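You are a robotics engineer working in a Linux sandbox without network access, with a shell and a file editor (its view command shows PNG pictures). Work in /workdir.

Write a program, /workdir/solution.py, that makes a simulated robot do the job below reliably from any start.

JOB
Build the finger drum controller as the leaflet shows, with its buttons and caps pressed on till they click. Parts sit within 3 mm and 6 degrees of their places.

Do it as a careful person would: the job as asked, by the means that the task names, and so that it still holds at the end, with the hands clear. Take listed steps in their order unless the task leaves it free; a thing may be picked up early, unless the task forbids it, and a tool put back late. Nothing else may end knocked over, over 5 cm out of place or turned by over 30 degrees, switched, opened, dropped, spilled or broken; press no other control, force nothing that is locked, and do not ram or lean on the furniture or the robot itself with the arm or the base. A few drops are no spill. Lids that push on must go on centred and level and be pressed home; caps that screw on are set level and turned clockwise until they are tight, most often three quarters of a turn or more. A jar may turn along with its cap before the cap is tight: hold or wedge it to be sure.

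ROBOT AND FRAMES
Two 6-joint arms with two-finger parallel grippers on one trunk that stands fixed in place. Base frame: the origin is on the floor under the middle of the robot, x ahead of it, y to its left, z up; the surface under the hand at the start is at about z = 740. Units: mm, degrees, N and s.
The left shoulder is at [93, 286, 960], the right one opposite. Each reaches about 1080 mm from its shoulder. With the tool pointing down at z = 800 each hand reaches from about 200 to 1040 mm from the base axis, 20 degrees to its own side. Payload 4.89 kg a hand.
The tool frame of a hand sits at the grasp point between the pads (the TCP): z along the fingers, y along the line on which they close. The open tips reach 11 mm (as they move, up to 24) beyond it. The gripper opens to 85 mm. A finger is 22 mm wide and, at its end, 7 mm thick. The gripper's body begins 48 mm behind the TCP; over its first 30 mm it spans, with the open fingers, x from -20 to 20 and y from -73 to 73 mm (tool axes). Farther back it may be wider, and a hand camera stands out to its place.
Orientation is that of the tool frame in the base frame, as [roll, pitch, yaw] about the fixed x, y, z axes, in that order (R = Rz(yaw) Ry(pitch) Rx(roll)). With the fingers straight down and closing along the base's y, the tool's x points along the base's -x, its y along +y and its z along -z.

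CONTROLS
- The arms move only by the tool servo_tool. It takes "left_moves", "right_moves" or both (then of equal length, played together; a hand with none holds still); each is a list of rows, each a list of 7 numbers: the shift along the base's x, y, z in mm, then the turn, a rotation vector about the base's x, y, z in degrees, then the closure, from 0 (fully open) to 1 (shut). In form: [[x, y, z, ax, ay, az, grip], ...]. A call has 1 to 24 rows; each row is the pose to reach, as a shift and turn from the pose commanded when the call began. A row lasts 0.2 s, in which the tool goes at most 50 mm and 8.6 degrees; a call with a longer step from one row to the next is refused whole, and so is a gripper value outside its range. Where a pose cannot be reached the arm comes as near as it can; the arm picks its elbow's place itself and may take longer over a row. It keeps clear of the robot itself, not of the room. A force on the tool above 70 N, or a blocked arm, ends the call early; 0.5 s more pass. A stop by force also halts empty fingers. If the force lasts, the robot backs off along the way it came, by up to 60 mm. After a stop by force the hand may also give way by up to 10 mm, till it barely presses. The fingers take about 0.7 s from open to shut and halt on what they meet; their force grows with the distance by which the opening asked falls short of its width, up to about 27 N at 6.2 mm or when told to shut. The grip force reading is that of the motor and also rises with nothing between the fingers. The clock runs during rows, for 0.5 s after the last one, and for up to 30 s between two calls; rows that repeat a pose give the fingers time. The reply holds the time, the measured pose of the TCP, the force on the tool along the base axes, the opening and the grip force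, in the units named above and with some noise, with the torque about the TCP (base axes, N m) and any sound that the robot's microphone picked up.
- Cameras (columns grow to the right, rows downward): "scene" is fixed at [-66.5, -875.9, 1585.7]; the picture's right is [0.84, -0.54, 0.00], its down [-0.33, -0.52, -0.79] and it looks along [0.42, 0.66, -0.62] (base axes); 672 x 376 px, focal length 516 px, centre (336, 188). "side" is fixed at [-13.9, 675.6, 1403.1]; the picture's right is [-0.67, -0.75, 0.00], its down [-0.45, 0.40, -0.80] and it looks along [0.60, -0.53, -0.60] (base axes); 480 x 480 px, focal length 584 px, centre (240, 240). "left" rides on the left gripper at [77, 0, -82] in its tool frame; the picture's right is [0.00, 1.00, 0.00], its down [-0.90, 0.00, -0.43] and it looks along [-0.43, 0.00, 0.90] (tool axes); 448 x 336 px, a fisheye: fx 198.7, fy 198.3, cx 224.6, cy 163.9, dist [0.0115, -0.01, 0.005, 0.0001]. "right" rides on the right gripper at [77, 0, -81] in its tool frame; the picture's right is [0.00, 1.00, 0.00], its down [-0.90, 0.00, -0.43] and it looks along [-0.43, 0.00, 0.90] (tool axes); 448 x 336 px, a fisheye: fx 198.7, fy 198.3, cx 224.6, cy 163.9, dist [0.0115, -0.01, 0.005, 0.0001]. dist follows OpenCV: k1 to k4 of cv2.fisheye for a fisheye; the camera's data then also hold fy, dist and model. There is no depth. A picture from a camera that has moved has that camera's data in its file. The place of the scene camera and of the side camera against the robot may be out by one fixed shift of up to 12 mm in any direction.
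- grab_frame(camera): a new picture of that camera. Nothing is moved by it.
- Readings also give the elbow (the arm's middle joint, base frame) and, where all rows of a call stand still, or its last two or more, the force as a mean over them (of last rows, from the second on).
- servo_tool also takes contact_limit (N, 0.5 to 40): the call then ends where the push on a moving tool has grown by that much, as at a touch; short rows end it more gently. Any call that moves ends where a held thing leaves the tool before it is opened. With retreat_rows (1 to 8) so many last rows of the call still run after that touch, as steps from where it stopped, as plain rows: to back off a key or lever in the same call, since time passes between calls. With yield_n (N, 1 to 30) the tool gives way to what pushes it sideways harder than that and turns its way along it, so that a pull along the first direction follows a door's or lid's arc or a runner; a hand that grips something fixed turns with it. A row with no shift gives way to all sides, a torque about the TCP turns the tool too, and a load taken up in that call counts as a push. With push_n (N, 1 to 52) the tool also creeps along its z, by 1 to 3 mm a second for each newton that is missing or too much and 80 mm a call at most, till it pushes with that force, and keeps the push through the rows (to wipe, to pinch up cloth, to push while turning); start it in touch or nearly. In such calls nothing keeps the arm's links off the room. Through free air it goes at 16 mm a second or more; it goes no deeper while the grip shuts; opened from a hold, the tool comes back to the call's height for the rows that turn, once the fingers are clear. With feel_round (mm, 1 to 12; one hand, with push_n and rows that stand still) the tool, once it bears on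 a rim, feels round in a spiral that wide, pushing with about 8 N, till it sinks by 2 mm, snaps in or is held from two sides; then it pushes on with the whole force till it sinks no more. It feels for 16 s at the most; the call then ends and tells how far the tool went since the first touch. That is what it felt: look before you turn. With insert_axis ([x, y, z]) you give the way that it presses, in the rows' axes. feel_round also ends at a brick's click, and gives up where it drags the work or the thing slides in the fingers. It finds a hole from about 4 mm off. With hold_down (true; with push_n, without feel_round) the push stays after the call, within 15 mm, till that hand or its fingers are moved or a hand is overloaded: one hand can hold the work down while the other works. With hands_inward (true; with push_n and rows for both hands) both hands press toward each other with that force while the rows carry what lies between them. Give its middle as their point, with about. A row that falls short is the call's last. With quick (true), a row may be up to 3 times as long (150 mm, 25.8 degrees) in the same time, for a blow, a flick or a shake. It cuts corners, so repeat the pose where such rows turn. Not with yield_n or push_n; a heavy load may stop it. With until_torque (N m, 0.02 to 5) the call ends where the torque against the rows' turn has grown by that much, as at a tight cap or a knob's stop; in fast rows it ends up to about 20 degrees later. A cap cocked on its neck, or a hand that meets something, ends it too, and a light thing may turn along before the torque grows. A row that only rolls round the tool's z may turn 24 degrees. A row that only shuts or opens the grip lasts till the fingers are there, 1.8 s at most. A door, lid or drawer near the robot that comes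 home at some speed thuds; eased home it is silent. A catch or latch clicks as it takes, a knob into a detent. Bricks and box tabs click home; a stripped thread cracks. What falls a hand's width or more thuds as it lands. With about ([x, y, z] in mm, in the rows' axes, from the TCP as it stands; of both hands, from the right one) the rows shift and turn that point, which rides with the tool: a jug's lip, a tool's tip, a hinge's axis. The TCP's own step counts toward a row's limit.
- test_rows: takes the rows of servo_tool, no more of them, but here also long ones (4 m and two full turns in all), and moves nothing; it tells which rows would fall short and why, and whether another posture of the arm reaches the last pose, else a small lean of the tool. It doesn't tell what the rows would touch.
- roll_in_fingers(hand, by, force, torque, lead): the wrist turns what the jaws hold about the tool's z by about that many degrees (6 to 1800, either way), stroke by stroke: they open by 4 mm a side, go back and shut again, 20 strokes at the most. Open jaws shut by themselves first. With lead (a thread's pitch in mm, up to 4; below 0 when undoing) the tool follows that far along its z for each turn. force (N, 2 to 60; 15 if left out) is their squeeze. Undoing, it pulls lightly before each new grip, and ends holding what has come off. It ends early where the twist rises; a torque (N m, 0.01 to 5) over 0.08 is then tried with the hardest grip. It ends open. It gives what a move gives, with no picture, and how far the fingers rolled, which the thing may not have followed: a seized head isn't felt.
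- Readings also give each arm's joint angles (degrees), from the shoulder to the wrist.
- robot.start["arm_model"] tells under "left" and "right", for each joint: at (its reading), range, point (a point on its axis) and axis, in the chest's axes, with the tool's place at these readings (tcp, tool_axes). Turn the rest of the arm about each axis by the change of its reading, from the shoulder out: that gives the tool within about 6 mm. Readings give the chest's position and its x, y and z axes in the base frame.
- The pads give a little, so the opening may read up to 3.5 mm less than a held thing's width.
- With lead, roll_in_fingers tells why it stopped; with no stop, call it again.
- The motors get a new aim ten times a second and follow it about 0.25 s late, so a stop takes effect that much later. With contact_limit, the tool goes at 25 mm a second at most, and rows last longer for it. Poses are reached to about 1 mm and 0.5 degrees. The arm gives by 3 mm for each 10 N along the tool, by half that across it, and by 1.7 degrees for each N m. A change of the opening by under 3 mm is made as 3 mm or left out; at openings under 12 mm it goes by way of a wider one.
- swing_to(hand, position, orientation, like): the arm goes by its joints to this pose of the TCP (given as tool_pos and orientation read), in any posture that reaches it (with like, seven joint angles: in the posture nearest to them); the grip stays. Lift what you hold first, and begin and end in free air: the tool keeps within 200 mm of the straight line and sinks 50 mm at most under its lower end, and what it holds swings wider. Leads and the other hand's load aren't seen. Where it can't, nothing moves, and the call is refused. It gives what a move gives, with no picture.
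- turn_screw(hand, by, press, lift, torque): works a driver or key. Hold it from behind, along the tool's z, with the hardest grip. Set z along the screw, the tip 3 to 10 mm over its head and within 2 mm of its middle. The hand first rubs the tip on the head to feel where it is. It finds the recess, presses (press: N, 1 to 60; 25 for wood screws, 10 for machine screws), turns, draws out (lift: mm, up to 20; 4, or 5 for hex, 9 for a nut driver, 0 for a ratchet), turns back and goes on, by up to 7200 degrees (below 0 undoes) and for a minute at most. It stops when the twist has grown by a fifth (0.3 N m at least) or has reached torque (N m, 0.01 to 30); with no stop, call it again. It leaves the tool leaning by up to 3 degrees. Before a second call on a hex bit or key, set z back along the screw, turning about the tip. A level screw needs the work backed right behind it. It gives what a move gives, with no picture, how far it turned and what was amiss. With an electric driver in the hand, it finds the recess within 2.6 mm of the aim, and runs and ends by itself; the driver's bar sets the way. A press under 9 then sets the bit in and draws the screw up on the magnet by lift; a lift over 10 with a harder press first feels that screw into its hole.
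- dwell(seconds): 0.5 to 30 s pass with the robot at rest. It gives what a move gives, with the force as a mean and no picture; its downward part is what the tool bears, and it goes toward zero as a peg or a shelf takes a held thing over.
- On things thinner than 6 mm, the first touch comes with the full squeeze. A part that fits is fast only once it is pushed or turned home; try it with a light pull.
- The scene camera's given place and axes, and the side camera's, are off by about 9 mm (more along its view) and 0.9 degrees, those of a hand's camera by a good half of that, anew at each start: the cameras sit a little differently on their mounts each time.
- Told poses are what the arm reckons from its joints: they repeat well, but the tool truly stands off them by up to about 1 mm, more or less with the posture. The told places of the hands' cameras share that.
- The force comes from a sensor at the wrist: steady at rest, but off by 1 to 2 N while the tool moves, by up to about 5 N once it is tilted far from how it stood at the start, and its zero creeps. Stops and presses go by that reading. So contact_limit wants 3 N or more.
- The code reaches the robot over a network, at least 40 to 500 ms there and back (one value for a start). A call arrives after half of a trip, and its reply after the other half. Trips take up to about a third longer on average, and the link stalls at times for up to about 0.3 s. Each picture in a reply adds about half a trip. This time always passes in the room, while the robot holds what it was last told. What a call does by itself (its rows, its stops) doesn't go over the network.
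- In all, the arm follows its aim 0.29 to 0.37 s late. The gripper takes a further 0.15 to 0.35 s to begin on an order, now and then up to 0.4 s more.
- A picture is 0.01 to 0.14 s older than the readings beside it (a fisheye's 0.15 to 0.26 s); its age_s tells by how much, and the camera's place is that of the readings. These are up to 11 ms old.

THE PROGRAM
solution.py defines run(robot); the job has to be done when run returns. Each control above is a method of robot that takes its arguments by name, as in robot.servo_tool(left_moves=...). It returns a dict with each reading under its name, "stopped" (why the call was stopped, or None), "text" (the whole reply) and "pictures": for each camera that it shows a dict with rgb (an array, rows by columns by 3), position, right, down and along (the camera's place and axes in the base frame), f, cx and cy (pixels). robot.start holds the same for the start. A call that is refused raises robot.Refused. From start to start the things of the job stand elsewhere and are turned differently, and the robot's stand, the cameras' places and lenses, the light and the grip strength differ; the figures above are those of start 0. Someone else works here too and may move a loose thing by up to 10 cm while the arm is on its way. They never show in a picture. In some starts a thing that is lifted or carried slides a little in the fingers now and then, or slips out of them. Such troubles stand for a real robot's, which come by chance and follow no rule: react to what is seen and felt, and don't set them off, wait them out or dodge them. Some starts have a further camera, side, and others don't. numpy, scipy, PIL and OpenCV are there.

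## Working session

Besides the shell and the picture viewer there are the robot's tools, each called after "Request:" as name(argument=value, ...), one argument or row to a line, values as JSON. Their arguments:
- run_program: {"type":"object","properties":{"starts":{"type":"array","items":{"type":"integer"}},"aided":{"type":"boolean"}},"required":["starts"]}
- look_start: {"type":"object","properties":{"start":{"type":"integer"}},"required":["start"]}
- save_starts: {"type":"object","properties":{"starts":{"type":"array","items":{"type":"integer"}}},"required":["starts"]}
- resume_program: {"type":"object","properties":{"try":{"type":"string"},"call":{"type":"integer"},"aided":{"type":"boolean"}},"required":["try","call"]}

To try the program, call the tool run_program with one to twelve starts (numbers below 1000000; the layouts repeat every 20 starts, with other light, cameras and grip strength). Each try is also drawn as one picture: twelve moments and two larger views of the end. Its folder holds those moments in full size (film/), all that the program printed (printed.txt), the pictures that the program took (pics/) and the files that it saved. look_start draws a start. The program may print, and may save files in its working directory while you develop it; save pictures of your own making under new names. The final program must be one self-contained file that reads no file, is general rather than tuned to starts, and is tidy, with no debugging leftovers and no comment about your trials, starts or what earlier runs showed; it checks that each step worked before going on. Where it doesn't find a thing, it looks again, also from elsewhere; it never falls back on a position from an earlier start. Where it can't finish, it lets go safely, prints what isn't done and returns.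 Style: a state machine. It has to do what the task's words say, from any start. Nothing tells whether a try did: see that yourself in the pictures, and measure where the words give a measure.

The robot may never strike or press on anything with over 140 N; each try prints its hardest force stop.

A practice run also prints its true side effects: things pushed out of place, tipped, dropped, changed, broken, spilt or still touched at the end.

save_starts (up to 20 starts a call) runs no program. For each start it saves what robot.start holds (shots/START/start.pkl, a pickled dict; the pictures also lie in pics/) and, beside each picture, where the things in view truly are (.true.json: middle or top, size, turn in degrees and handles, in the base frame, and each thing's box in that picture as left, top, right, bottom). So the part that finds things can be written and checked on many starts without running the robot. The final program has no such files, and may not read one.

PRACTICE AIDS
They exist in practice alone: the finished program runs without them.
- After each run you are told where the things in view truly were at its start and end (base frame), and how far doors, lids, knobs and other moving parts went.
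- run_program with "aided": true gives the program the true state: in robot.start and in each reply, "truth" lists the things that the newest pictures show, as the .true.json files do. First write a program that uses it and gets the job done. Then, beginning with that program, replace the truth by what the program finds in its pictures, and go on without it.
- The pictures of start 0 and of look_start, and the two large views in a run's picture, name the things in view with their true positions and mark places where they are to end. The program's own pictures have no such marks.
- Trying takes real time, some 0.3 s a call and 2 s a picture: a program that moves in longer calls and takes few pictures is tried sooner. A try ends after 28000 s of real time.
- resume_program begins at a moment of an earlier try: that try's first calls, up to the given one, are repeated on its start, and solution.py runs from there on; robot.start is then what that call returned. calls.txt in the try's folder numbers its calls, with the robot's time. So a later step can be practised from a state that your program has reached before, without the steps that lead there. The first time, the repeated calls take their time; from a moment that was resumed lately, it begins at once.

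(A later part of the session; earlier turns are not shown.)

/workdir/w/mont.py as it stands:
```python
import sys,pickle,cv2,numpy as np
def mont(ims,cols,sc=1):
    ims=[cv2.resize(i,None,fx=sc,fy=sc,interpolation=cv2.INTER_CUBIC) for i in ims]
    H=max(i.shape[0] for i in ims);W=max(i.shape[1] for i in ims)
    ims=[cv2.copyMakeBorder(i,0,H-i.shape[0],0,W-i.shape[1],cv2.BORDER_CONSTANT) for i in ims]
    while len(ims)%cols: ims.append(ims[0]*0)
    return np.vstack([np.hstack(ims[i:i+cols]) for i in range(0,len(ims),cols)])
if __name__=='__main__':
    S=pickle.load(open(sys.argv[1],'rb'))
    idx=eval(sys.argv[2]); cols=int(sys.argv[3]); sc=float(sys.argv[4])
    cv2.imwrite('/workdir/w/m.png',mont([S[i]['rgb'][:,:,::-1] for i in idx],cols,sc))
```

```bash
cd /workdir; grep -B3 -A6 '!!!!' runs/018_start34/log.txt | cut -c1-150; python3 w/rec.py 018_start34 92 96 "panel" | cut -c1-170;  python3 w/rec.py 018_start34 110 114 "panel" | cut -c1-170; for s in 28 29 38 30; do echo -- $s; grep -B4 -m1 '!!!!' runs/018_start$s/log.txt | cut -c1-110; done
```

```text
  before grasp [637.4  288.45 758.99] -90.31 1.00
  hold [ -0.73 -25.58  25.52] 8.10
     #94 [661.9, 289.0, 829.6] [0.5, 0.6, 0.5] 0.00 stopped in row 4 (left hand): the held thing left the tool; the commanded pose is now the measured
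  !!!! Fault("the left arm's move ended early: stopped in row 4 (left hand): the held thing left the tool; the commanded pose is now the measured one"
  == RECOVER #94 cpu 69
  == NEXT_STEP #96 cpu 69
  == SURVEY #96 cpu 69
  survey 
   red button [337. 157. 753.] 0 
   red button [364. 255. 753.] 0 
--
  before grasp [647.25 289.24 758.8 ] -89.73 1.00
  hold [ -0.23 -25.5   25.84] 8.10
     #124 [672.5, 289.6, 830.4] [0.1, 0.0, -0.3] 0.00 stopped in row 4 (left hand): the held thing left the tool; the commanded pose is now the measur
  !!!! Fault("the left arm's move ended early: stopped in row 4 (left hand): the held thing left the tool; the commanded pose is now the measured one"
  == RECOVER #124 cpu 103
  == NEXT_STEP #126 cpu 103
  == SURVEY #126 cpu 103
  survey 
   red button [337. 157. 753.] 0 
   red button [363. 254. 753.] 0 
92 l 10 [  0.    0.  -19.9   0.    0.    0.    0.7] cont=5 -> [663.0, 289.1, 784.8] [-179.9, 0.1, 89.8] F [1.1, 0.5, 0.4] 24.4 
93 l 1 [0. 0. 0. 0. 0. 0. 1.] -> [662.9, 289.0, 784.6] [179.8, -0.3, 89.9] F [-0.1, 0.0, 1.2] 8.1 
94 l 4 [ 0.  0. 45.  0.  0. -0.  1.] -> [661.9, 289.0, 829.6] [179.8, -0.3, 89.8] F [0.5, 0.6, 0.5] 0.0 STOP
95 l 1 [0. 0. 0. 0. 0. 0. 1.] -> [662.0, 289.0, 829.4] [179.8, -0.3, 89.8] F [0.8, 0.3, -0.2] 0.0 
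96 l 3 [ 0.   0.  30.4  0.   0.   0.   1. ] -> [662.2, 288.9, 860.2] [179.8, -0.3, 89.8] F [0.6, 0.0, 0.2] 0.0 
110 r 13 [ -76.3 -459.2   96.5    0.2  -15.    -0.     0. ] -> [399.7, -503.8, 1000.2] [179.8, 0.0, -179.8] F [0.1, -0.8, 0.3] 84.8 
111 l 15 [ 260.6 -487.5 -123.1    3.    19.9  -17.1    0. ] -> [661.0, 16.0, 877.0] [-179.9, -20.0, 163.1] F [1.8, 0.3, 0.9] 85.1 
112 pic left [('cream top', [648.0, 291.0, 765.0], -89.0, 0)]
113 l 9 [-3.1 21.3  0.1  0.1  0.  49.6  0. ] -> [657.7, 37.6, 877.3] [180.0, -19.8, -147.4] F [0.5, -0.2, 0.2] 85.1 
114 pic left [('cream top', [648.0, 291.0, 765.0], -89.0, 0)]
-- 28
  take 29 43 0.10 [-0.11  0.33  0.  ] 0.68
  hold [-0.26  0.57 23.25] 28.80
  == INSERT #206 cpu 86
     #207 [545.4, 326.6, 838.5] [-0.4, 0.1, 0.2] 0.00 stopped in row 4 (left hand): the held thing left the to
  !!!! Fault("the left arm's move ended early: stopped in row 4 (left hand): the held thing left the tool; the
-- 29
  take 19 33 0.49 [0.05 0.02 0.  ] 0.67
  hold [ 0.67 -0.29 20.64] 18.90
  == INSERT #278 cpu 104
     #279 [628.1, 162.6, 827.5] [-0.3, -0.5, 0.1] 0.00 stopped in row 13 (left hand): the held thing left the 
  !!!! Fault("the left arm's move ended early: stopped in row 13 (left hand): the held thing left the tool; th
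-- 38
  take 19 33 0.08 [-0.4  -0.03  0.  ] 0.57
  hold [ 0.29  0.   20.  ] 18.40
  == INSERT #299 cpu 101
     #300 [731.8, -29.7, 829.0] [1.3, -0.2, -1.0] 0.00 stopped in row 15 (right hand): the held thing left the
  !!!! Fault("the right arm's move ended early: stopped in row 15 (right hand): the held thing left the tool; 
-- 30
  hold [  0.01 -25.83  26.14] 8.10
  == SEAT_SHEET #94 cpu 66
  in hand [ 1.16 -0.09 -0.07] [ 0.   -0.1  -0.34] 1.00
     #96 [662.1, 110.3, 835.4] [0.1, 0.5, 0.1] 0.00 stopped in row 8 (left hand): the held thing left the tool
  !!!! Fault("the left arm's move ended early: stopped in row 8 (left hand): the held thing left the tool; the
```

```bash
cd /workdir; cat mk.sh; wc -l src/*.py; cat src/p1.py
```

```text
cd /workdir; cat src/p1.py src/p2.py src/p3.py src/dev.py > solution.py; python3 -c "import ast;ast.parse(open('solution.py').read())"; wc -l solution.py
   34 src/dev.py
  501 src/p1.py
  356 src/p2.py
  684 src/p3.py
 1575 total
"""Builds the finger drum controller: circuit board, top panel, six buttons, four encoder caps, fader cap.

Units are mm, degrees and N. A part's own frame has X to the player's right, Y away from the player and Z up.
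"""
from collections import Counter, namedtuple
from dataclasses import dataclass, field
from enum import Enum, auto
from functools import cached_property, lru_cache
from itertools import product

import cv2
import numpy as np
from numpy.linalg import norm
from scipy import ndimage
from scipy.spatial.transform import Rotation

UP = np.array([0.0, 0.0, 1.0])


class Fault(Exception):
    """A step did not work as planned."""


# ---------------------------------------------------------------- geometry

def rot(x, y, z):
    return Rotation.from_rotvec([x, y, z], degrees=True).as_matrix()


def rotvec(R):
    return Rotation.from_matrix(R).as_rotvec(degrees=True)


def unit(v):
    return v / (norm(v, axis=-1, keepdims=True) + 1e-9)


def wrap(angle):
    return (angle + 180) % 360 - 180


def heading(v):
    return np.degrees(np.arctan2(v[1], v[0]))


def tilt_of(R):
    return np.degrees(np.arccos(np.clip(R[2, 2], -1, 1)))


def swing(a, b):
    """The shortest turn that takes the direction a to b."""
    axis = np.cross(a, b)
    return rot(*unit(axis) * np.degrees(np.arctan2(norm(axis), np.dot(a, b))))


def down(yaw, lean=0.0, roll=0.0):
    """Fingers down; at yaw 0 the camera is on the robot's side, and a lean swings the fingers away from it."""
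    return rot(0, 0, yaw) @ rot(0, -lean, 0) @ rot(roll, 0, 0) @ np.diag([-1.0, 1.0, -1.0])


def ramp(x, low, high):
    return np.clip((x - low) / (high - low), 0, 1)


class Pose(namedtuple("Pose", "p R")):
    def __call__(self, points):
        return np.asarray(points, float) @ self.R.T + self.p

    def __matmul__(self, other):
        return Pose(self(other.p), self.R @ other.R)

    def inverse(self):
        return Pose(-self.p @ self.R, self.R.T)

    def shifted(self, by):
        return Pose(self.p + by, self.R)

    def nudged(self, x):
        return Pose(self.p + x[:3], rot(*x[3:6]) @ self.R)

    @property
    def yaw(self):
        return heading(self.R[:, 0])


def level(x, y, z, yaw=0.0):
    return Pose(np.array([x, y, z], float), rot(0, 0, yaw))


def box(xs, ys, zs):
    return np.array(list(product(xs, ys, zs)), float)


def slab(x, y, half_x, half_y, *zs):
    return box((x - half_x, x + half_x), (y - half_y, y + half_y), zs)


def drum(x, y, radius, *zs, count=24):
    a = np.arange(count) * 2 * np.pi / count
    return np.vstack([np.c_[x + radius * np.cos(a), y + radius * np.sin(a), np.full(count, z)] for z in zs])


def round_edge(x, y, radius, z, count, sign=1):
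    """Points and tangents of an edge; the bright side lies to the left of the tangent."""
    points = drum(x, y, radius, z, count=count)
    return np.c_[points, sign * unit(np.cross(UP, points - [x, y, z]))]


def square_edge(x, y, half_x, half_y, z, step):
    corners = slab(x, y, half_x, half_y, z)[[0, 2, 3, 1]]
    rows = []
    for a, b in zip(corners, np.roll(corners, -1, 0)):
        count = max(2, int(norm(b - a) / step))
        rows += [[*(a + (b - a) * (i + 1) / (count + 1)), *unit(b - a)] for i in range(count)]
    return np.array(rows)


# ---------------------------------------------------------------- the kit

# How a surface counts in a picture: as the part's colour, as dark, as a bright or dark mark; and its shade for edges.
COLOUR, BLACK, METAL, METAL_END = (1, 0, 0, 1), (-0.3, 1, 0, 0), (0, -0.2, 0, 1), (0, -0.2, 0, 0)
BRIGHT_MARK, DARK_MARK = (0, 0, 3, 0), (0, 0, -3, 0)
# Hue, its tolerance, and the least saturation.
HUES = {"red": (0, 9, 0.45), "orange": (21, 10, 0.45), "yellow": (45, 11, 0.55), "blue": (218, 22, 0.4),
        "green": (140, 35, 0.2), "cream": (40, 25, 0.08), "brown": (28, 22, 0.3), "silver": (0, 0, 1)}

BUTTON_HOLES = [(x, y) for y in (-2, -50) for x in (-72, -24, 24)]
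BUTTON_COLOURS = ["red", "yellow", "blue", "blue", "red", "yellow"]
ENCODERS = [(x, 52) for x in (-72, -24, 24, 72)]
FADER = (72, -30)
PINS = [(-88, -60), (88, 30)]
POSTS = [(0, 0), (88, -60), (88, 60), (-88, 60)]


# A small part: half its height, the place on its axis for the pads, its widths along Y and X, and how high over the
# panel its middle is when it first meets its place and when it is home.
Fit = namedtuple("Fit", "top grip widths entry home")
BUTTON_FIT = Fit(13.5, 5.5, (29, 29), 13.5, -1.2)


@dataclass(eq=False)
class Model:
    name: str
    colour: str
    solids: list  # convex bodies: points, surface
    marks: list  # flat marks: points, surface, the way they face
    edges: list = field(default_factory=list)  # picture channel, least step, has a side wall, points and tangents
    rests: tuple = ()  # the ways it can lie: orientation, height of its origin, yaws that look different
    fit: Fit = None

    @cached_property
    def points(self):
        return np.vstack([points for points, _ in self.solids])


def button(colour):
    return Model(colour + " button", colour,
                 [(drum(0, 0, 11.3, -13.5, 1.4), COLOUR), (drum(0, 0, 14.3, 1.4, 9.4), BLACK),
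                  (np.vstack([drum(0, 0, 11, 9.4, 12), drum(0, 0, 3, 13.5)]), COLOUR)], [], fit=BUTTON_FIT,
                 rests=((rot(0, 0, 0), 13.5, [0]), (rot(180, 0, 0), 13.5, [0]), (rot(77, 0, 0), 14, range(0, 360, 15))))


def hole_edge(hole):
    return round_edge(*hole, 11.8, 0, 20, -1)


BUTTONS = {colour: button(colour) for colour in ("red", "yellow", "blue")}
ENCODER_CAP = Model("encoder cap", "silver", [(drum(0, 0, 9.5, -8.5, 8.5), METAL)],
                    [(drum(0, 0, 9.5, 8.5), (0, -0.2, 1, 0), UP), (drum(0, 0, 7, 8.5), (0, 1, 0, 1), UP),
                     (drum(0, 0, 9.5, -8.5), METAL_END, -UP), (drum(0, 0, 3, -8.5), (0, 0, -2, 1), -UP)],
                    rests=((rot(0, 0, 0), 8.5, [0]), (rot(180, 0, 0), 8.5, [0]),
                           (rot(90, 0, 0), 9.5, range(0, 360, 15))),
                    fit=Fit(8.5, 2, (19, 19), 20.5, 9.7))
FADER_CAP = Model("fader cap", "orange", [(slab(0, 0, 10.8, 6.8, -7, 7), COLOUR)],
                  [(slab(0, 0, 9.5, 1, 7), BRIGHT_MARK, UP), (slab(0, 0, 2.5, 2.5, -7), DARK_MARK, -UP)],
                  rests=((rot(0, 0, 0), 7, range(0, 180, 15)), (rot(180, 0, 0), 7, range(0, 180, 15)),
                         (rot(90, 0, 0), 7, range(0, 360, 15)), (rot(0, 90, 0), 11, range(0, 360, 15))),
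                  fit=Fit(7, 1.5, (14, 22), 18, 9))
# The origins of the three large parts lie in their top faces.
RIM = square_edge(0, 0, 115, 81, 0, 4)
CASE = Model("case", "brown", [(slab(0, 0, 115, 81, 0), (0, 0.5, 0, 0))],
             [(slab(x, 0, 5, 81, 0), (3, 0, 0, 1), UP) for x in (-110, 110)]
             + [(drum(x, y, 4.5, -24), (10, 0, 0, 1), UP) for x, y in POSTS + PINS],
             [("warm", 3, True, RIM[abs(RIM[:, 0]) > 106]), ("not blue", 3, True, RIM[abs(RIM[:, 0]) < 102])])
POST_EDGES = [("warm", 4, True, np.vstack([round_edge(x, y, 4.3, -24, 16) for x, y in POSTS]))]
CIRCUIT = Model("circuit board", "green", [(slab(0, 0, 97, 69, 0), COLOUR)],
                [(slab(x, y, 5, 5, 3), (-1, 2, 0, 0), UP) for x, y in BUTTON_HOLES]
                + [(slab(72, -28, 6, 32, 6), (-1, 0, 0, 0), UP), (slab(4, 22, 12, 7, 10), (-1, 2, 0, 0), UP)],
                [("green", 3, True, square_edge(0, 0, 97, 69, 0, 4)),
                 ("red", 6, False, np.vstack([round_edge(x, y, 5.5, 0, 14) for x, y in PINS]))])
PANEL = Model("top panel", "cream", [(slab(0, 0, 105, 76, 0), (0.5, -0.5, 0, 1))],
              [(drum(x, y, 11.5, 0), (-0.5, 1.5, 0, 0), UP) for x, y in BUTTON_HOLES]
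              + [(slab(0, 25, 40, 4, 7), (-0.5, 1.5, 0, 0), UP)],
              [("grey", 8, True, square_edge(0, 0, 105, 76, 0, 4)),
               ("grey", 8, True, np.vstack([hole_edge(hole) for hole in BUTTON_HOLES]))])
BOARD = Model("project board", "brown", [(slab(0, 0, 390, 155, -9, 0), (3, 0, 0, 1))],
              [(slab(0, 0, 388.5, 153.5, 0), (0, 0, 0, 0), UP)])
SMALL_PARTS = [*BUTTONS.values(), FADER_CAP, ENCODER_CAP]

# A flat part: its origin's height over the project board as it is laid out and over the case's rim when it is in,
# how high over that it can first meet something, the place for the fingertips on its grip, the grip's width, and a
# bare spot that may be touched.
Sheet = namedtuple("Sheet", "laid_out home entry grip width bare")
SHEETS = {CIRCUIT: Sheet(1.7, -22.3, 24, (3, 22, 2), 14, (0, -26, 0)),
          PANEL: Sheet(11, -2, 16, (0, 25, 2), 8, (48, -26, 0))}
CASE_HEIGHT, BOARD_HEIGHT, NOMINAL_TABLE = 34, 9, 740

Step = namedtuple("Step", "model place")
STEPS = ([Step(CIRCUIT, (0, 0)), Step(PANEL, (0, 0))]
         + [Step(BUTTONS[colour], hole) for colour, hole in zip(BUTTON_COLOURS, BUTTON_HOLES)]
         + [Step(ENCODER_CAP, shaft) for shaft in ENCODERS] + [Step(FADER_CAP, FADER)])


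# ---------------------------------------------------------------- the hand

def tip_reach(opening):
    """How far the fingertips stand beyond the TCP."""
    return float(np.interp(opening, [0, 30, 51, 70, 85], [24.3, 24, 21, 16, 11]))


def finger_boxes(opening):
    half, tip = opening / 2, tip_reach(opening)
    sizes = [(11, 0, 7.5, tip - 19, tip), (11, 0, 14, tip - 38, tip - 19), (19, -half / 2, 30, -48, tip - 38)]
    return [((-x, x), (side * (half + y0), side * (half + y1)), (z0, z1))
            for side in (-1, 1) for x, y0, y1, z0, z1 in sizes]


BODY_BOXES = [((-20, 20), (-73, 73), (-78, -48)), ((-38, 38), (-45, 45), (-190, -66))]
CAMERA_BOX = ((38, 100), (-25, 25), (-115, -68))
CAMERA_PLACE, CAMERA_AXIS = np.array([77.0, 0, -82]), np.array([-0.43, 0, 0.9])


def surface_points(boxes, step):
    return np.vstack([box(*[np.linspace(a, b, int(abs(b - a) / step) + 2) for a, b in spans]) for spans in boxes])


@lru_cache(maxsize=None)
def hand_points(opening):
    fingers = finger_boxes(opening)
    return np.vstack([surface_points(fingers[::3], 6), surface_points(fingers, 14),
                      surface_points(BODY_BOXES + [CAMERA_BOX], 22)])


# ---------------------------------------------------------------- pictures

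@dataclass
class Mount:
    """What is known of one hand camera: its told place on the tool, how it sits off that, and its colour cast."""
    place: Pose
    offset: np.ndarray = field(default_factory=lambda: np.zeros(6))
    balance: np.ndarray = None


def camera_pose(picture):
    u, _, v = np.linalg.svd(np.array([picture["right"], picture["down"], picture["along"]], float).T)
    return Pose(np.array(picture["position"], float), u @ v)


class View:
    """A picture of a hand's fisheye camera."""

    def __init__(self, picture, mount, opening):
        self.told = camera_pose(picture)
        self.tool = self.told @ mount.place.inverse()
        self.focal = np.array([picture["f"], picture["fy"]])
        self.centre = np.array([picture["cx"], picture["cy"]])
        self.dist = picture["dist"]
        self.set_offset(mount.offset)
        rgb = picture["rgb"].astype(np.float32)
        rows, cols = np.indices(rgb.shape[:2])
        valid = (np.hypot(cols - self.centre[0], rows - self.centre[1]) < 215).astype(np.uint8)
        self.valid = cv2.erode(valid, np.ones((5, 5), np.uint8), borderValue=0).astype(np.float32)
        for spans in finger_boxes(opening) + BODY_BOXES[:1]:
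            self.hide(self.tool(surface_points([spans], 12)))
        if mount.balance is None:
            lit = rgb[(self.valid > 0) & (rgb.mean(2) > 60)]
            mount.balance = 1 / np.median(lit / lit.mean(1, keepdims=True), 0)
        self.rgb = (rgb * mount.balance).astype(np.float32)

    def hide(self, points):
        """Leaves out what lies behind a convex body."""
        outline = cv2.convexHull(self.project(points).astype(np.int32))
        cv2.fillConvexPoly(self.valid, outline, 0)
        cv2.polylines(self.valid, [outline], True, 0, 3)

    def set_offset(self, offset):
        self.camera = self.told @ Pose(offset[:3], rot(*offset[3:]))

    @cached_property
    def channels(self):
        """Brightness and colour differences, with the gamma undone so far that blurred edges stay in place."""
        r, g, b = (57 * (self.rgb / 80) ** 1.4).transpose(2, 0, 1)
        return {"grey": (r + g + b) / 3, "green": g - (r + b) / 2, "red": r, "not blue": -b, "warm": r - b}

    def project(self, points):
        q = (points - self.camera.p) @ self.camera.R
        radius = np.hypot(q[..., 0], q[..., 1]) + 1e-9
        angle = np.arctan2(radius, q[..., 2])
        bent = angle * np.polyval([*self.dist[::-1], 1], np.minimum(angle, 1.4) ** 2)
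        return q[..., :2] * (bent / radius)[..., None] * self.focal + self.centre

    def sees(self, points):
        """The share of these points that is in plain view."""
        return float(ndimage.map_coordinates(self.valid, self.project(points).T[::-1], order=0).mean())

    def overhead(self, centre, half, step):
        """The level plane round a point as seen in this picture: x along the columns, y along the rows."""
        ticks = np.arange(-round(half / step), round(half / step) + 1) * step
        points = centre + np.stack([*np.meshgrid(ticks, ticks), np.zeros((len(ticks),) * 2)], -1)
        pixels = self.project(points).astype(np.float32)
        return (np.maximum(cv2.remap(self.rgb, pixels, None, cv2.INTER_CUBIC), 0),
                cv2.remap(self.valid, pixels, None, cv2.INTER_LINEAR))


def blur(image, sigma):
    return cv2.GaussianBlur(image, (0, 0), sigma)


def colour_share(rgb, colour):
    hue, tolerance, least = HUES[colour]
    hsv = cv2.cvtColor(rgb, cv2.COLOR_RGB2HSV)
    saturation = hsv[..., 1] * hsv[..., 2] / (hsv[..., 2] + 8)
    return (ramp(saturation, least * 0.7, least * 1.2) * ramp(hsv[..., 2], 25, 45)
            * ramp(abs(wrap(hsv[..., 0] - hue)), tolerance + 3, tolerance - 3))


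def edge_field(image):
    """Edge strength, and edge direction as a vector of twice its angle."""
    image = image.reshape(*image.shape[:2], -1)
    gy, gx = np.gradient(image, axis=(0, 1))
    vector = np.stack([(gx * gx - gy * gy).mean(2), (2 * gx * gy).mean(2)], -1)
    return np.sqrt(norm(vector, axis=-1, keepdims=True)), unit(vector)


class Matcher:
    """Compares a drawing of a model with pictures, over all level shifts round a point."""

    def __init__(self, model, views, centre, reach, step):
        self.model, self.centre, self.step = model, np.array(centre, float), step
        radius = norm(model.points, axis=1).max()
        self.half = round((radius + min(0.3 * radius, 15)) / step) + 5
        self.reach = round(reach / step)
        self.evidence = [(view.camera.p, self.features(view)) for view in views]

    def features(self, view):
        rgb, valid = view.overhead(self.centre, (self.half + self.reach) * self.step, self.step)
        pixel = max(norm(view.camera.p - self.centre) / view.focal[0] / self.step, 1)
        rgb = blur(rgb, 0.6 * pixel)
        grey = rgb.mean(2)
        ground = np.percentile(grey[valid > 0.5], 65) + 5 if valid.max() > 0.5 else 100
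        colour = colour_share(rgb, self.model.colour)
        dark = ramp(rgb.max(2) / ground, 0.8, 0.45) * (1 - colour)
        relief = np.tanh((grey - blur(grey, 2.5 * pixel)) / (0.12 * ground))
        strength, direction = edge_field(rgb / ground)
        strength = np.tanh(strength * pixel / 0.07)
        stack = np.dstack([2 * colour - 1, 2 * dark - 1, relief, strength * direction, np.ones_like(grey)])
        return (stack * valid[..., None]).astype(np.float32)

    def drawing(self, pose, eye):
        size, fine = 2 * self.half + 1, 3
        layers = sorted(self.model.solids, key=lambda solid: -norm(pose(solid[0].mean(0)) - eye))
        layers += [(points, surface) for points, surface, facing in self.model.marks
                   if pose.R @ facing @ (eye - pose(points[0])) > 0]
        canvas = np.zeros((size * fine, size * fine), np.uint8)
        for index, (points, _) in enumerate(layers):
            rays = pose(points) - eye
            flat = (eye + rays * (self.centre[2] - eye[2]) / rays[:, 2:] - self.centre)[:, :2]
            pixels = (flat / self.step + self.half + 0.5) * fine - 0.5
            cv2.fillConvexPoly(canvas, cv2.convexHull(np.round(pixels * 16).astype(np.int32)), index + 1, shift=4)
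        palette = np.float32([(0, 0, 0, 0, 0)] + [(*surface[:3], surface[3], 1 - surface[3]) for _, surface in layers])
        paint = cv2.resize(palette[canvas], (size, size), interpolation=cv2.INTER_AREA)
        strength, direction = edge_field(blur(np.ascontiguousarray(paint[..., 3:]), 0.7))
        strength = np.minimum(strength, 0.25) * 12 * max(1, 1 / self.step)
        return np.dstack([paint[..., :3], strength * direction, -0.25 * strength]).astype(np.float32)

    def match(self, R, z):
        """The best place for this orientation and height: score, pose, and the score's share of a perfect one."""
        pose, total, perfect = Pose(np.r_[self.centre[:2], z], R), 0, 0
        for eye, features in self.evidence:
            drawing = self.drawing(pose, eye)
            total = total + cv2.matchTemplate(features, drawing, cv2.TM_CCORR)
            perfect += abs(drawing[..., :3]).sum() - 3 * drawing[..., 5].sum()
        row, col = np.unravel_index(total.argmax(), total.shape)
        shift, score = [], total[row, col]
        for line, i in ((total[row], col), (total[:, col], row)):
            a, b, c = line[i - 1:i + 2] if 0 < i < len(line) - 1 else (0, 1, 0)
            part = 0.5 * (a - c) / min(a - 2 * b + c, -1e-6)
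            shift.append((i + part - self.reach) * self.step)
            score += 0.25 * (c - a) * part
        return Match(score, pose.shifted([*shift, 0]), score / perfect)

    def polish(self, best, moves, scales=(1, 0.5, 0.25)):
        """Climbs to the best match; a move is a turn about the base's axes and a change of height."""
        for scale, move in product(scales, moves):
            for sign in (scale, -scale):
                before = best
                for _ in range(4):
                    other = self.match(rot(*np.multiply(move[:3], sign)) @ best.pose.R, best.pose.p[2] + sign * move[3])
                    if other.score <= best.score:
                        break
                    best = other
                if best is not before:
                    break
        return best


Match = namedtuple("Match", "score pose quality")
LEAST_QUALITY = 0.27


def best_of(matches):
    return max(matches, key=lambda match: match.score)


def find_edges(view, edges, pose, reach):
    """Looks across the model's edges in the picture; gives the points found, their pixels and normals."""
    found, sought = [], 0
    offsets = np.arange(-reach - 1, reach + 1.01, 0.5)
    eye = pose.inverse()(view.camera.p)
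    for channel, least, walled, edge in edges:
        if walled:  # where the side wall shows, the edge is not clean
            edge = edge[(np.cross(edge[:, 3:], UP) * unit(eye - edge[:, :3])).sum(1) < 0.05]
        points = edge[:, :3]
        pixels = view.project(pose(points))
        along = unit(view.project(pose(points + 0.2 * edge[:, 3:])) - pixels)
        across = along[:, ::-1] * [1, -1]
        line = pixels[:, None] + offsets[:, None] * across[:, None]
        profile = np.mean([ndimage.map_coordinates(view.channels[channel], (line + k * along[:, None]).T[::-1], order=1).T
                           for k in (-1, 0, 1)], 0)
        slope = 2 * ndimage.gaussian_filter1d(profile, 1.6, axis=1, order=1, mode="nearest")
        each = np.arange(len(points))
        i = (slope[:, 2:-2] * np.exp(-0.35 * (offsets[2:-2] / reach) ** 2)).argmax(1) + 2
        i += np.argmax([slope[each, i + k] for k in (-1, 0, 1)], 0) - 1
        a, b, c = (slope[each, np.clip(i + k, 0, len(offsets) - 1)] for k in (-1, 0, 1))
        shift = offsets[i] + 0.25 * (a - c) / np.minimum(a - 2 * b + c, -1e-6)
        visible = ndimage.map_coordinates(view.valid, pixels.T[::-1], order=0) > 0
        good = visible & (b > least) & (b >= a) & (b >= c)
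        found.append(np.c_[points, pixels + shift[:, None] * across, across][good])
        sought += visible.sum()
    return np.vstack(found), sought


def edge_errors(view, found, pose):
    return ((view.project(pose(found[:, :3])) - found[:, 3:5]) * found[:, 5:]).sum(1)


def solve(errors, x, spread, scales):
    """Robust least squares, with a prior of the given spread round zero."""
    for scale in scales:
        e = errors(x)
        J = np.array([(errors(x + step) - e) / 1e-3 for step in np.eye(len(x)) * 1e-3]).T
        weight = 10 / (1 + (e / scale) ** 2)
        x = x - np.linalg.solve(J.T @ (J * weight[:, None]) + np.diag(1 / spread ** 2),
                                J.T @ (weight * e) + x / spread ** 2)
    return x


FLAT_SPREAD = (3, 3, 0.01, 0.003, 0.003, 1)


def fit_edges(edges, views, pose, spread=(10, 10, 10, 5, 5, 5), reaches=(8, 4, 2, 2)):
    """Refines a pose by the model's edges; gives it with the share of the edges in view that agree."""
    x = np.zeros(6)
    for reach in reaches:
        seen = [find_edges(view, edges, pose.nudged(x), reach) for view in views]

        def errors(x):
            return np.concatenate([edge_errors(v, found, pose.nudged(x)) for v, (found, _) in zip(views, seen)])

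        x = solve(errors, x, np.array(spread, float), np.array([0.3, 0.2, 0.15]) * reach)
    return pose.nudged(x), (abs(errors(x)) < 0.7).sum() / max(sum(sought for _, sought in seen), 60 * len(views))


def locate(model, views, guess, reach, yaws, heights=(0,)):
    """A large part that lies about level, within reach of a guess."""
    matcher = Matcher(model, views, guess.p, reach, 2.5)
    best = best_of(matcher.match(rot(0, 0, yaw) @ guess.R, guess.p[2] + dz) for yaw in yaws for dz in heights)
    matcher = Matcher(model, views, best.pose.p, 12, 2)
    best = best_of(matcher.match(rot(0, 0, yaw) @ best.pose.R, best.pose.p[2]) for yaw in (0, 180))
    return matcher.polish(best, [(0, 0, 3, 0), (0, 0, 0, 5)], (1, 0.4))


def calibrate(model, views, guess, height_spread):
    """How a camera sits on its hand, from pictures of one flat part; gives the offset, the part's pose and a check."""
    seen = []
    for view in views:
        rough = locate(model, [view], guess, 40, [0], (-8, 0, 8)).pose
        pose, agreeing = fit_edges(model.edges, [view], rough, (10, 10, 10, 1, 1, 5))
        seen.append(find_edges(view, model.edges, pose, 2)[0])

    def errors(x):
        for view in views:
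            view.set_offset(x[6:12])
        slack = x[12:].reshape(-1, 3)
        return np.concatenate([edge_errors(view, found, guess.nudged(x).shifted(off))
                               for view, found, off in zip(views, seen, slack)])

    spread = np.r_[30, 30, height_spread, 0.3, 0.3, 5, 8, 8, 8, 0.6, 0.6, 0.6, [0.2] * 3 * len(views)]
    x = solve(errors, np.zeros(len(spread)), spread, (100, 10, 3, 1, 0.5, 0.3, 0.3))
    agreeing = fit_edges(model.edges, views, guess.nudged(x), reaches=(2,))[1]
    return x[6:12], guess.nudged(x), agreeing if norm(x[12:].reshape(-1, 3), axis=1).max() < 2 else 0
```

```bash
cd /workdir; cat src/p2.py
```

```text
# ---------------------------------------------------------------- what stands on the table

@dataclass(eq=False)
class Part:
    model: Model
    pose: Pose

    @property
    def upright(self):
        return tilt_of(self.pose.R) < 1


class Relief:
    """The height of whatever stands at each place, on a grid of 1 mm."""
    CORNER, SIZE = np.array([-200, -1000]), (1500, 2100)

    def __init__(self, ground):
        self.heights = np.full(self.SIZE, ground, np.float32)

    def add(self, points, margin=2):
        cells = np.round(points[:, :2] - self.CORNER).astype(np.int32)
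        low, high = np.maximum(cells.min(0) - margin, 0), cells.max(0) + margin + 1
        window = self.heights[low[0]:high[0], low[1]:high[1]]
        if window.size:
            mask = np.zeros(window.shape, np.uint8)
            outline = cv2.convexHull(np.ascontiguousarray((cells - low)[:, ::-1], np.int32))
            cv2.fillConvexPoly(mask, outline, 1)
            cv2.polylines(mask, [outline], True, 1, 2 * margin - 1)
            np.maximum(window, mask * np.float32(points[:, 2].max()), out=window)

    def at(self, points):
        cells = np.clip(np.round(points[..., :2] - self.CORNER).astype(int), 0, np.array(self.SIZE) - 1)
        return self.heights[cells[..., 0], cells[..., 1]]

    def clearance(self, points):
        return float((points[:, 2] - self.at(points)).min())


class Bench:
    """Where things are, as last seen."""

    def __init__(self):
        self.board_z = NOMINAL_TABLE + BOARD_HEIGHT
        self.board = self.rails = None
        self.large = {}  # model: pose
        self.loose, self.mounted = [], []

    def relief(self, without=None):
        table = self.board_z - BOARD_HEIGHT
        relief = Relief(table)
        if self.board:
            relief.add(self.board(BOARD.points))
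            # Tall things stand beside the table, and the leaflet leans back behind the board.
            for side in (-1, 1):
                relief.add(self.board(slab(side * 780, 130, 295, 280, 85)))
            for rise in range(0, 200, 20):
                relief.add(self.board(slab(0, 470 + rise, 480, 300, 1.9 * rise + 25)))
        if self.rails:
            relief.add(self.rails(slab(0, 0, 110, 90, -3)))
        for model, pose in self.large.items():
            if model is CASE and PANEL in self.inside:
                for wall in [slab(x, 0, 5, 81, 0) for x in (-110, 110)] + [slab(0, y, 115, 2, 0) for y in (-79, 79)]:
                    relief.add(pose(wall))
            elif model is not without:
                relief.add(pose(model.points))
            if model is PANEL and model is not without:
                relief.add(pose(slab(0, 25, 40, 4, 14)))
            if model is CIRCUIT and model is not without:
                for x, y in ENCODERS + [FADER]:
                    relief.add(pose(drum(x, y, 3, 32.5)), 1)
        for part in self.loose + self.mounted:
            if part is not without:
                relief.add(part.pose(part.model.points))
        return relief

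    @property
    def inside(self):
        """The flat parts that lie within the case."""
        return [model for model in SHEETS if model in self.large and self.covers(CASE, self.large[model].p, -60)]

    def place(self, model, pose):
        """Notes a large part's pose; the case takes along what is in it."""
        if model is CASE and model in self.large:
            change = pose @ self.large[CASE].inverse()
            self.large.update({sheet: change @ self.large[sheet] for sheet in self.inside})
            for part in self.mounted:
                part.pose = change @ part.pose
        self.large[model] = pose

    def edges(self, model):
        """A large part's edges that show at this stage of the work."""
        if model is PANEL:
            empty = [hole for hole in BUTTON_HOLES if not self.taken(self.large[PANEL]([*hole, 0]), 20)]
            return PANEL.edges[:1] + [("grey", 8, True, hole_edge(hole)) for hole in empty]
        return model.edges + POST_EDGES * (model is CASE and not self.inside)

    def covers(self, model, points, margin):
        pose = self.board if model is BOARD else self.large.get(model)
        if pose is None:
            return np.zeros(np.shape(points)[:-1], bool)
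        return (abs(pose.inverse()(points)[..., :2]) < model.points[:, :2].max(0) + margin).all(-1)

    def supports(self, point, doubt):
        """The heights that a small part near this point may stand on."""
        if self.covers(CASE, point, 0) and PANEL in self.inside:
            return [self.large[PANEL].p[2]]
        return ([self.board_z] * bool(self.covers(BOARD, point, doubt))
                + [self.board_z - BOARD_HEIGHT] * (not self.covers(BOARD, point, -doubt)))

    def recognise(self, model, views, point):
        """The way of resting that fits best for a small part near a point."""
        matcher = Matcher(model, views, point, 14, 1.0)
        found = [(z, matcher.match(rot(0, 0, yaw) @ R, z + height))
                 for z in self.supports(point, 16) for R, height, yaws in model.rests for yaw in yaws]
        return best_of([match for z, match in found if z in self.supports(match.pose.p, 2)] or [found[0][1]])

    def sightings(self, view, centre, radius, on_panel):
        """Places in a picture where a small part may be."""
        step = 1.5
        centre = np.r_[centre[:2], (self.large[PANEL].p[2] if on_panel else self.board_z - 4) + 12]
        rgb, valid = view.overhead(centre, radius + 20, step)
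        ticks = (np.arange(len(rgb)) - len(rgb) // 2) * step
        points = centre + np.stack([*np.meshgrid(ticks, ticks), np.zeros(valid.shape)], -1)
        local = self.board.inverse()(points)
        sight = view.camera.p - points
        usable = ((valid > 0.9) & (abs(local[..., 0]) < 470) & (local[..., 1] > -400) & (local[..., 1] < 185)
                  & (norm(sight[..., :2], axis=-1) < 1.1 * sight[..., 2]))
        if on_panel:
            usable &= self.covers(CASE, points, 0)
        else:
            for model, pose in self.large.items():
                for rise in (0, max(pose.p[2] - centre[2], 0)):
                    usable &= ~self.covers(model, points + sight * rise / sight[..., 2:], 4)
        found, coloured = [], np.zeros(valid.shape, bool)
        for model in SMALL_PARTS[:-1]:
            mask = ndimage.binary_opening((colour_share(rgb, model.colour) > 0.5) & usable, np.ones((4, 4)))
            coloured |= mask
            labels, count = ndimage.label(ndimage.binary_dilation(mask, iterations=4))
            for label in range(1, count + 1):
                blob = mask & (labels == label)
                if blob.sum() * step ** 2 > 70:
                    found.append((model, points[blob].mean(0)))
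        # A silver cap has no colour: it shows as a patch with edges in all directions.
        strength, direction = edge_field(np.log(blur(rgb.mean(2), 0.8) + 10))
        usable &= ~ndimage.binary_dilation(coloured, iterations=7)
        strength = np.tanh(strength / 0.05) ** 2 * usable[..., None]
        busy = blur(strength, 5) - norm(blur(strength * direction, 5), axis=-1)
        peaks = (busy == ndimage.maximum_filter(busy, 13)) & (busy > 0.3) & usable
        found += [(ENCODER_CAP, point) for point in points[peaks]]
        return [(model, point) for model, point in found if norm((point - centre)[:2]) < radius]

    def scan(self, views, centre, radius, on_panel=False):
        """Renews the list of loose parts within a circle."""
        def close_views(point):
            cube = point + slab(0, 0, 10, 10, 0)
            seeing = sorted((view for view in views if view.sees(cube) == 1), key=lambda v: norm(v.camera.p - point))
            return [view for view in seeing[:3] if norm(view.camera.p - point) < 1.5 * norm(seeing[0].camera.p - point)]

        guesses = [guess for view in views for guess in self.sightings(view, centre, radius, on_panel)]
        renewed = [part for part in self.loose if norm((part.pose.p - centre)[:2]) < radius
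                   and bool(self.covers(CASE, part.pose.p, 0)) == on_panel and close_views(part.pose.p)]
        guesses = [(part.model, part.pose.p) for part in renewed] + guesses
        self.loose = [part for part in self.loose if part not in renewed]
        tried = []
        for model, point in sorted(guesses, key=lambda guess: guess[0] is ENCODER_CAP):
            seeing = close_views(point)
            if not seeing or self.taken(point, 14) or any(m is model and norm((p - point)[:2]) < 8 for m, p in tried):
                continue
            tried.append((model, point))
            match = self.recognise(model, seeing, point)
            if match.quality > LEAST_QUALITY and not self.taken(match.pose.p, 14):
                self.loose.append(Part(model, match.pose))

    def taken(self, point, radius):
        return any(norm((part.pose.p - point)[:2]) < radius for part in self.loose + self.mounted)


# ---------------------------------------------------------------- an arm

class Arm:
    GIVE = 0.3  # mm for each N along the tool

    def __init__(self, robot, side):
        self.robot, self.side, self.reading = robot, side, robot.start
        self.aim, self.closure = self.tool, 0.0
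        self.mount = Mount(self.tool.inverse() @ camera_pose(robot.start["pictures"][side]))
        self.camera_places = []
        self.load = None  # the held part, with its pose in the tool's frame
        self.clicks = 0
        model = robot.start["arm_model"][side]
        joints = np.array(model["point"])[[0, 1, 3, 4, 5, 6]]
        across = np.array(model["axis"][1])
        flat = joints - np.outer(joints @ across, across)
        self.base = joints[0] @ np.array(robot.start["chest axes"]) + robot.start["chest position"]
        self.span = norm(flat[2] - flat[1]) + norm(flat[3] - flat[2])
        self.wrist_link = abs((joints[5] - joints[4]) @ model["axis"][5])
        self.hand_length = abs((model["tcp"] - joints[4]) @ model["axis"][6])
        self.offset, self.forearm_offset = (joints[5] - joints[0]) @ across, (joints[3] - joints[4]) @ across

    @property
    def tool(self):
        angles = self.reading[self.side + "_orientation"]
        return Pose(np.array(self.reading[self.side + "_tool_pos"], float),
                    Rotation.from_euler("xyz", angles, degrees=True).as_matrix())

    @property
    def opening(self):
        return self.reading[self.side + "_opening"]

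    @property
    def lift(self):
        return self.reading[self.side + "_wrist_force"][2]

    def posture(self, pose):
        """How far a pose is from the joints' ends, the yaw by the way the wrist gets there, and the wrist's joints."""
        wrist = pose.p - self.hand_length * pose.R[:, 2]
        out = wrist - self.base
        bearing = heading(out) - np.degrees(np.arcsin(np.clip(self.offset / norm(out[:2]), -1, 1)))
        across = rot(0, 0, bearing)[:, 1]
        ahead = np.cross(pose.R[:, 2], across)
        inner = wrist - self.wrist_link * unit(ahead)
        stretch = norm(inner - self.base - self.offset * across)
        roll = np.degrees(np.arctan2(-pose.R[:, 0] @ across, pose.R[:, 1] @ across))
        slack = min(self.span - 8 - stretch, 2 * (166 - abs(roll)), 300 * (norm(ahead) - 0.35), stretch - 170)
        return slack, bearing + roll, np.array([wrist, inner, inner + self.forearm_offset * across])

    def slack(self, pose):
        return self.posture(pose)[0]

    def clearance(self, pose, relief, opening):
        """The least height of the hand and the wrist over what stands under them."""
        housing = np.vstack([drum(0, 0, 65, -30, count=8), drum(0, 0, 30, -65, count=6)])
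        joints = (self.posture(pose)[2][:, None] + housing).reshape(-1, 3)
        return min(relief.clearance(pose(hand_points(round(opening)))), relief.clearance(joints) - 10)

    def play(self, poses, **options):
        """One call. Tells whether it ended at a touch."""
        rows = [[*map(float, pose.p - self.aim.p), *map(float, rotvec(pose.R @ self.aim.R.T)), self.closure]
                for pose in poses]
        lift, moved = self.lift, norm(poses[-1].p - self.aim.p)
        self.reading = self.robot.servo_tool(**{self.side + "_moves": rows}, **options)
        self.aim, stopped = poses[-1], self.reading["stopped"]
        self.clicks += any(word in line for line in self.reading["text"].splitlines() if "heard" in line
                           for word in ("snap", "click"))
        error = np.r_[self.tool.p - self.aim.p, rotvec(self.tool.R @ self.aim.R.T)]
        if "feel_round" in options:
            self.aim = self.aim.shifted(error[:3] - UP * self.GIVE * max(self.lift - lift, 0))
        elif stopped and "contact_limit" in options and norm(error[:2]) < 3:
            self.aim = self.aim.shifted(UP * (error[2] - self.GIVE * max(self.lift - lift, 0)))
        elif stopped or any("out of reach" in key for key in self.reading):
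            self.aim = self.tool
            raise Fault(f"the {self.side} arm's move ended early: {stopped or 'out of reach'}")
        elif len(poses) > 2 and poses[-1] is poses[-2] and moved > 5 and not options:
            self.aim = self.aim.nudged(error * (0.2 if norm(error) < 2 else 1))
        return bool(stopped)

    def line(self, start, end):
        """Poses along a straight way, with the turn going round the side that the wrist allows."""
        ends = []
        for pose in (start, end):
            yaw, pitch, roll = Rotation.from_matrix(pose.R @ down(0)).as_euler("ZYX", degrees=True)
            near = self.posture(pose)[1]
            ends.append(np.r_[pose.p, near + wrap(yaw - near), -pitch, roll])
        way = ends[1] - ends[0]
        count = int(max(norm(way[:3]) / (30 if self.load else 45), (norm(way[3:5]) + abs(way[5])) / 8)) + 1
        return [Pose(x[:3], down(*x[3:])) for x in ends[0] + way * np.arange(1, count + 1)[:, None] / count]

    def follow(self, poses):
        poses = poses + poses[-1:] * 2
        while poses:
            count = len(poses) if len(poses) <= 22 else 18
            self.play(poses[:count])
            poses = poses[count:]

    def move(self, pose):
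        self.follow(self.line(self.aim, pose))

    def rise(self, height):
        self.move(self.aim.shifted(UP * height))

    def route(self, start, end, relief, opening):
        """A way up, across and down that is within reach and clear of everything, or None."""
        for rise, back in product((0, 25, 50, 80, 120), (0, 70)):
            tops = [Pose(np.r_[pose.p[:2], max(pose.p[2], min(start.p[2], end.p[2]) + rise)], pose.R)
                    for pose in (start, end)]
            across = self.line(*tops)
            if back:
                middle = across[len(across) // 2]
                pull = back * unit((self.base - middle.p) * [1, 0, 0])
                corners = [tops[0], tops[0].shifted(pull), tops[1].shifted(pull), tops[1]]
                across = [pose for a, b in zip(corners, corners[1:]) for pose in self.line(a, b)]
            checked = [tops[0]] + across
            checked += [Pose((a.p + b.p) / 2, a.R) for a, b in zip(checked, across)]
            carried = self.load.pose(outline_of(self.load.model)) if self.load else np.zeros((1, 3))
            if all(self.slack(pose) > -4 and self.clearance(pose, relief, opening) > 6
                   and relief.clearance(pose(carried)) > 6 for pose in checked):
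                up = self.line(start, tops[0]) + [tops[0]] if tops[0].p[2] > start.p[2] else []
                return up + across + ([tops[1]] + self.line(tops[1], end) if tops[1].p[2] > end.p[2] else [])
        return None

    def travel(self, end, relief, opening=None):
        way = self.route(self.aim, end, relief, max(opening or 0, self.opening))
        if way is None:
            raise Fault(f"no clear way for the {self.side} arm")
        if opening is not None:
            self.closure = 1 - opening / 85
        self.follow(way)

    def lower(self, z, limit=4, rate=1.0):
        """Straight down till it touches, to z at the most. Tells whether it touched."""
        while self.aim.p[2] > z + 0.7:
            depth = min(self.aim.p[2] - z, 24 * rate)
            count = int(np.ceil(depth / rate - 1e-6))
            if self.play([self.aim.shifted(-UP * depth * (i + 1) / count) for i in range(count)], contact_limit=limit):
                return True
        return False

    def feel_in(self, width, force):
        self.play([self.aim] * 8, push_n=force, feel_round=width, insert_axis=[0, 0, -1])

    def grip(self, opening):
        self.closure = 1 - opening / 85
        self.play([self.aim])

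    def holds(self, width):
        return width - 4 < self.opening < width + 2.5

    def picture(self):
        picture = self.robot.grab_frame(camera=self.side)["pictures"][self.side]
        self.camera_places.append(self.tool.inverse()(picture["position"]))
        self.mount.place = Pose(np.mean(self.camera_places, 0), self.mount.place.R)
        view = View(picture, self.mount, self.opening)
        self.aim = view.tool
        return view

    def look(self, target, distance, relief, yaw=0, lean=0, roll=0):
        """A picture of a point, from as near to the asked side as the arm can get."""
        for more, turn in product((0, 10, -15, 20, -30, 30, 45), (1, 0.75, 0.5, 0)):
            home = heading(target - self.base)
            R = down(home + wrap(yaw - home) * turn, min(lean + more, 25), roll)
            for further in (0, 40, 80):
                pose = Pose(target - R @ (CAMERA_PLACE + CAMERA_AXIS * (distance + further)), R)
                if self.slack(pose) > 0 and self.route(self.aim, pose, relief, 85):
                    self.travel(pose, relief, 85)
                    return self.picture()
        raise Fault(f"the {self.side} arm finds no place to look from")


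@lru_cache(maxsize=None)
def outline_of(model):
    """Points of a carried part to test against what stands under it."""
    if model in SHEETS:
        return surface_points([[(-x, x) for x in model.points[:, :2].max(0)] + [(-3, -3)]], 12)
    return model.points
```

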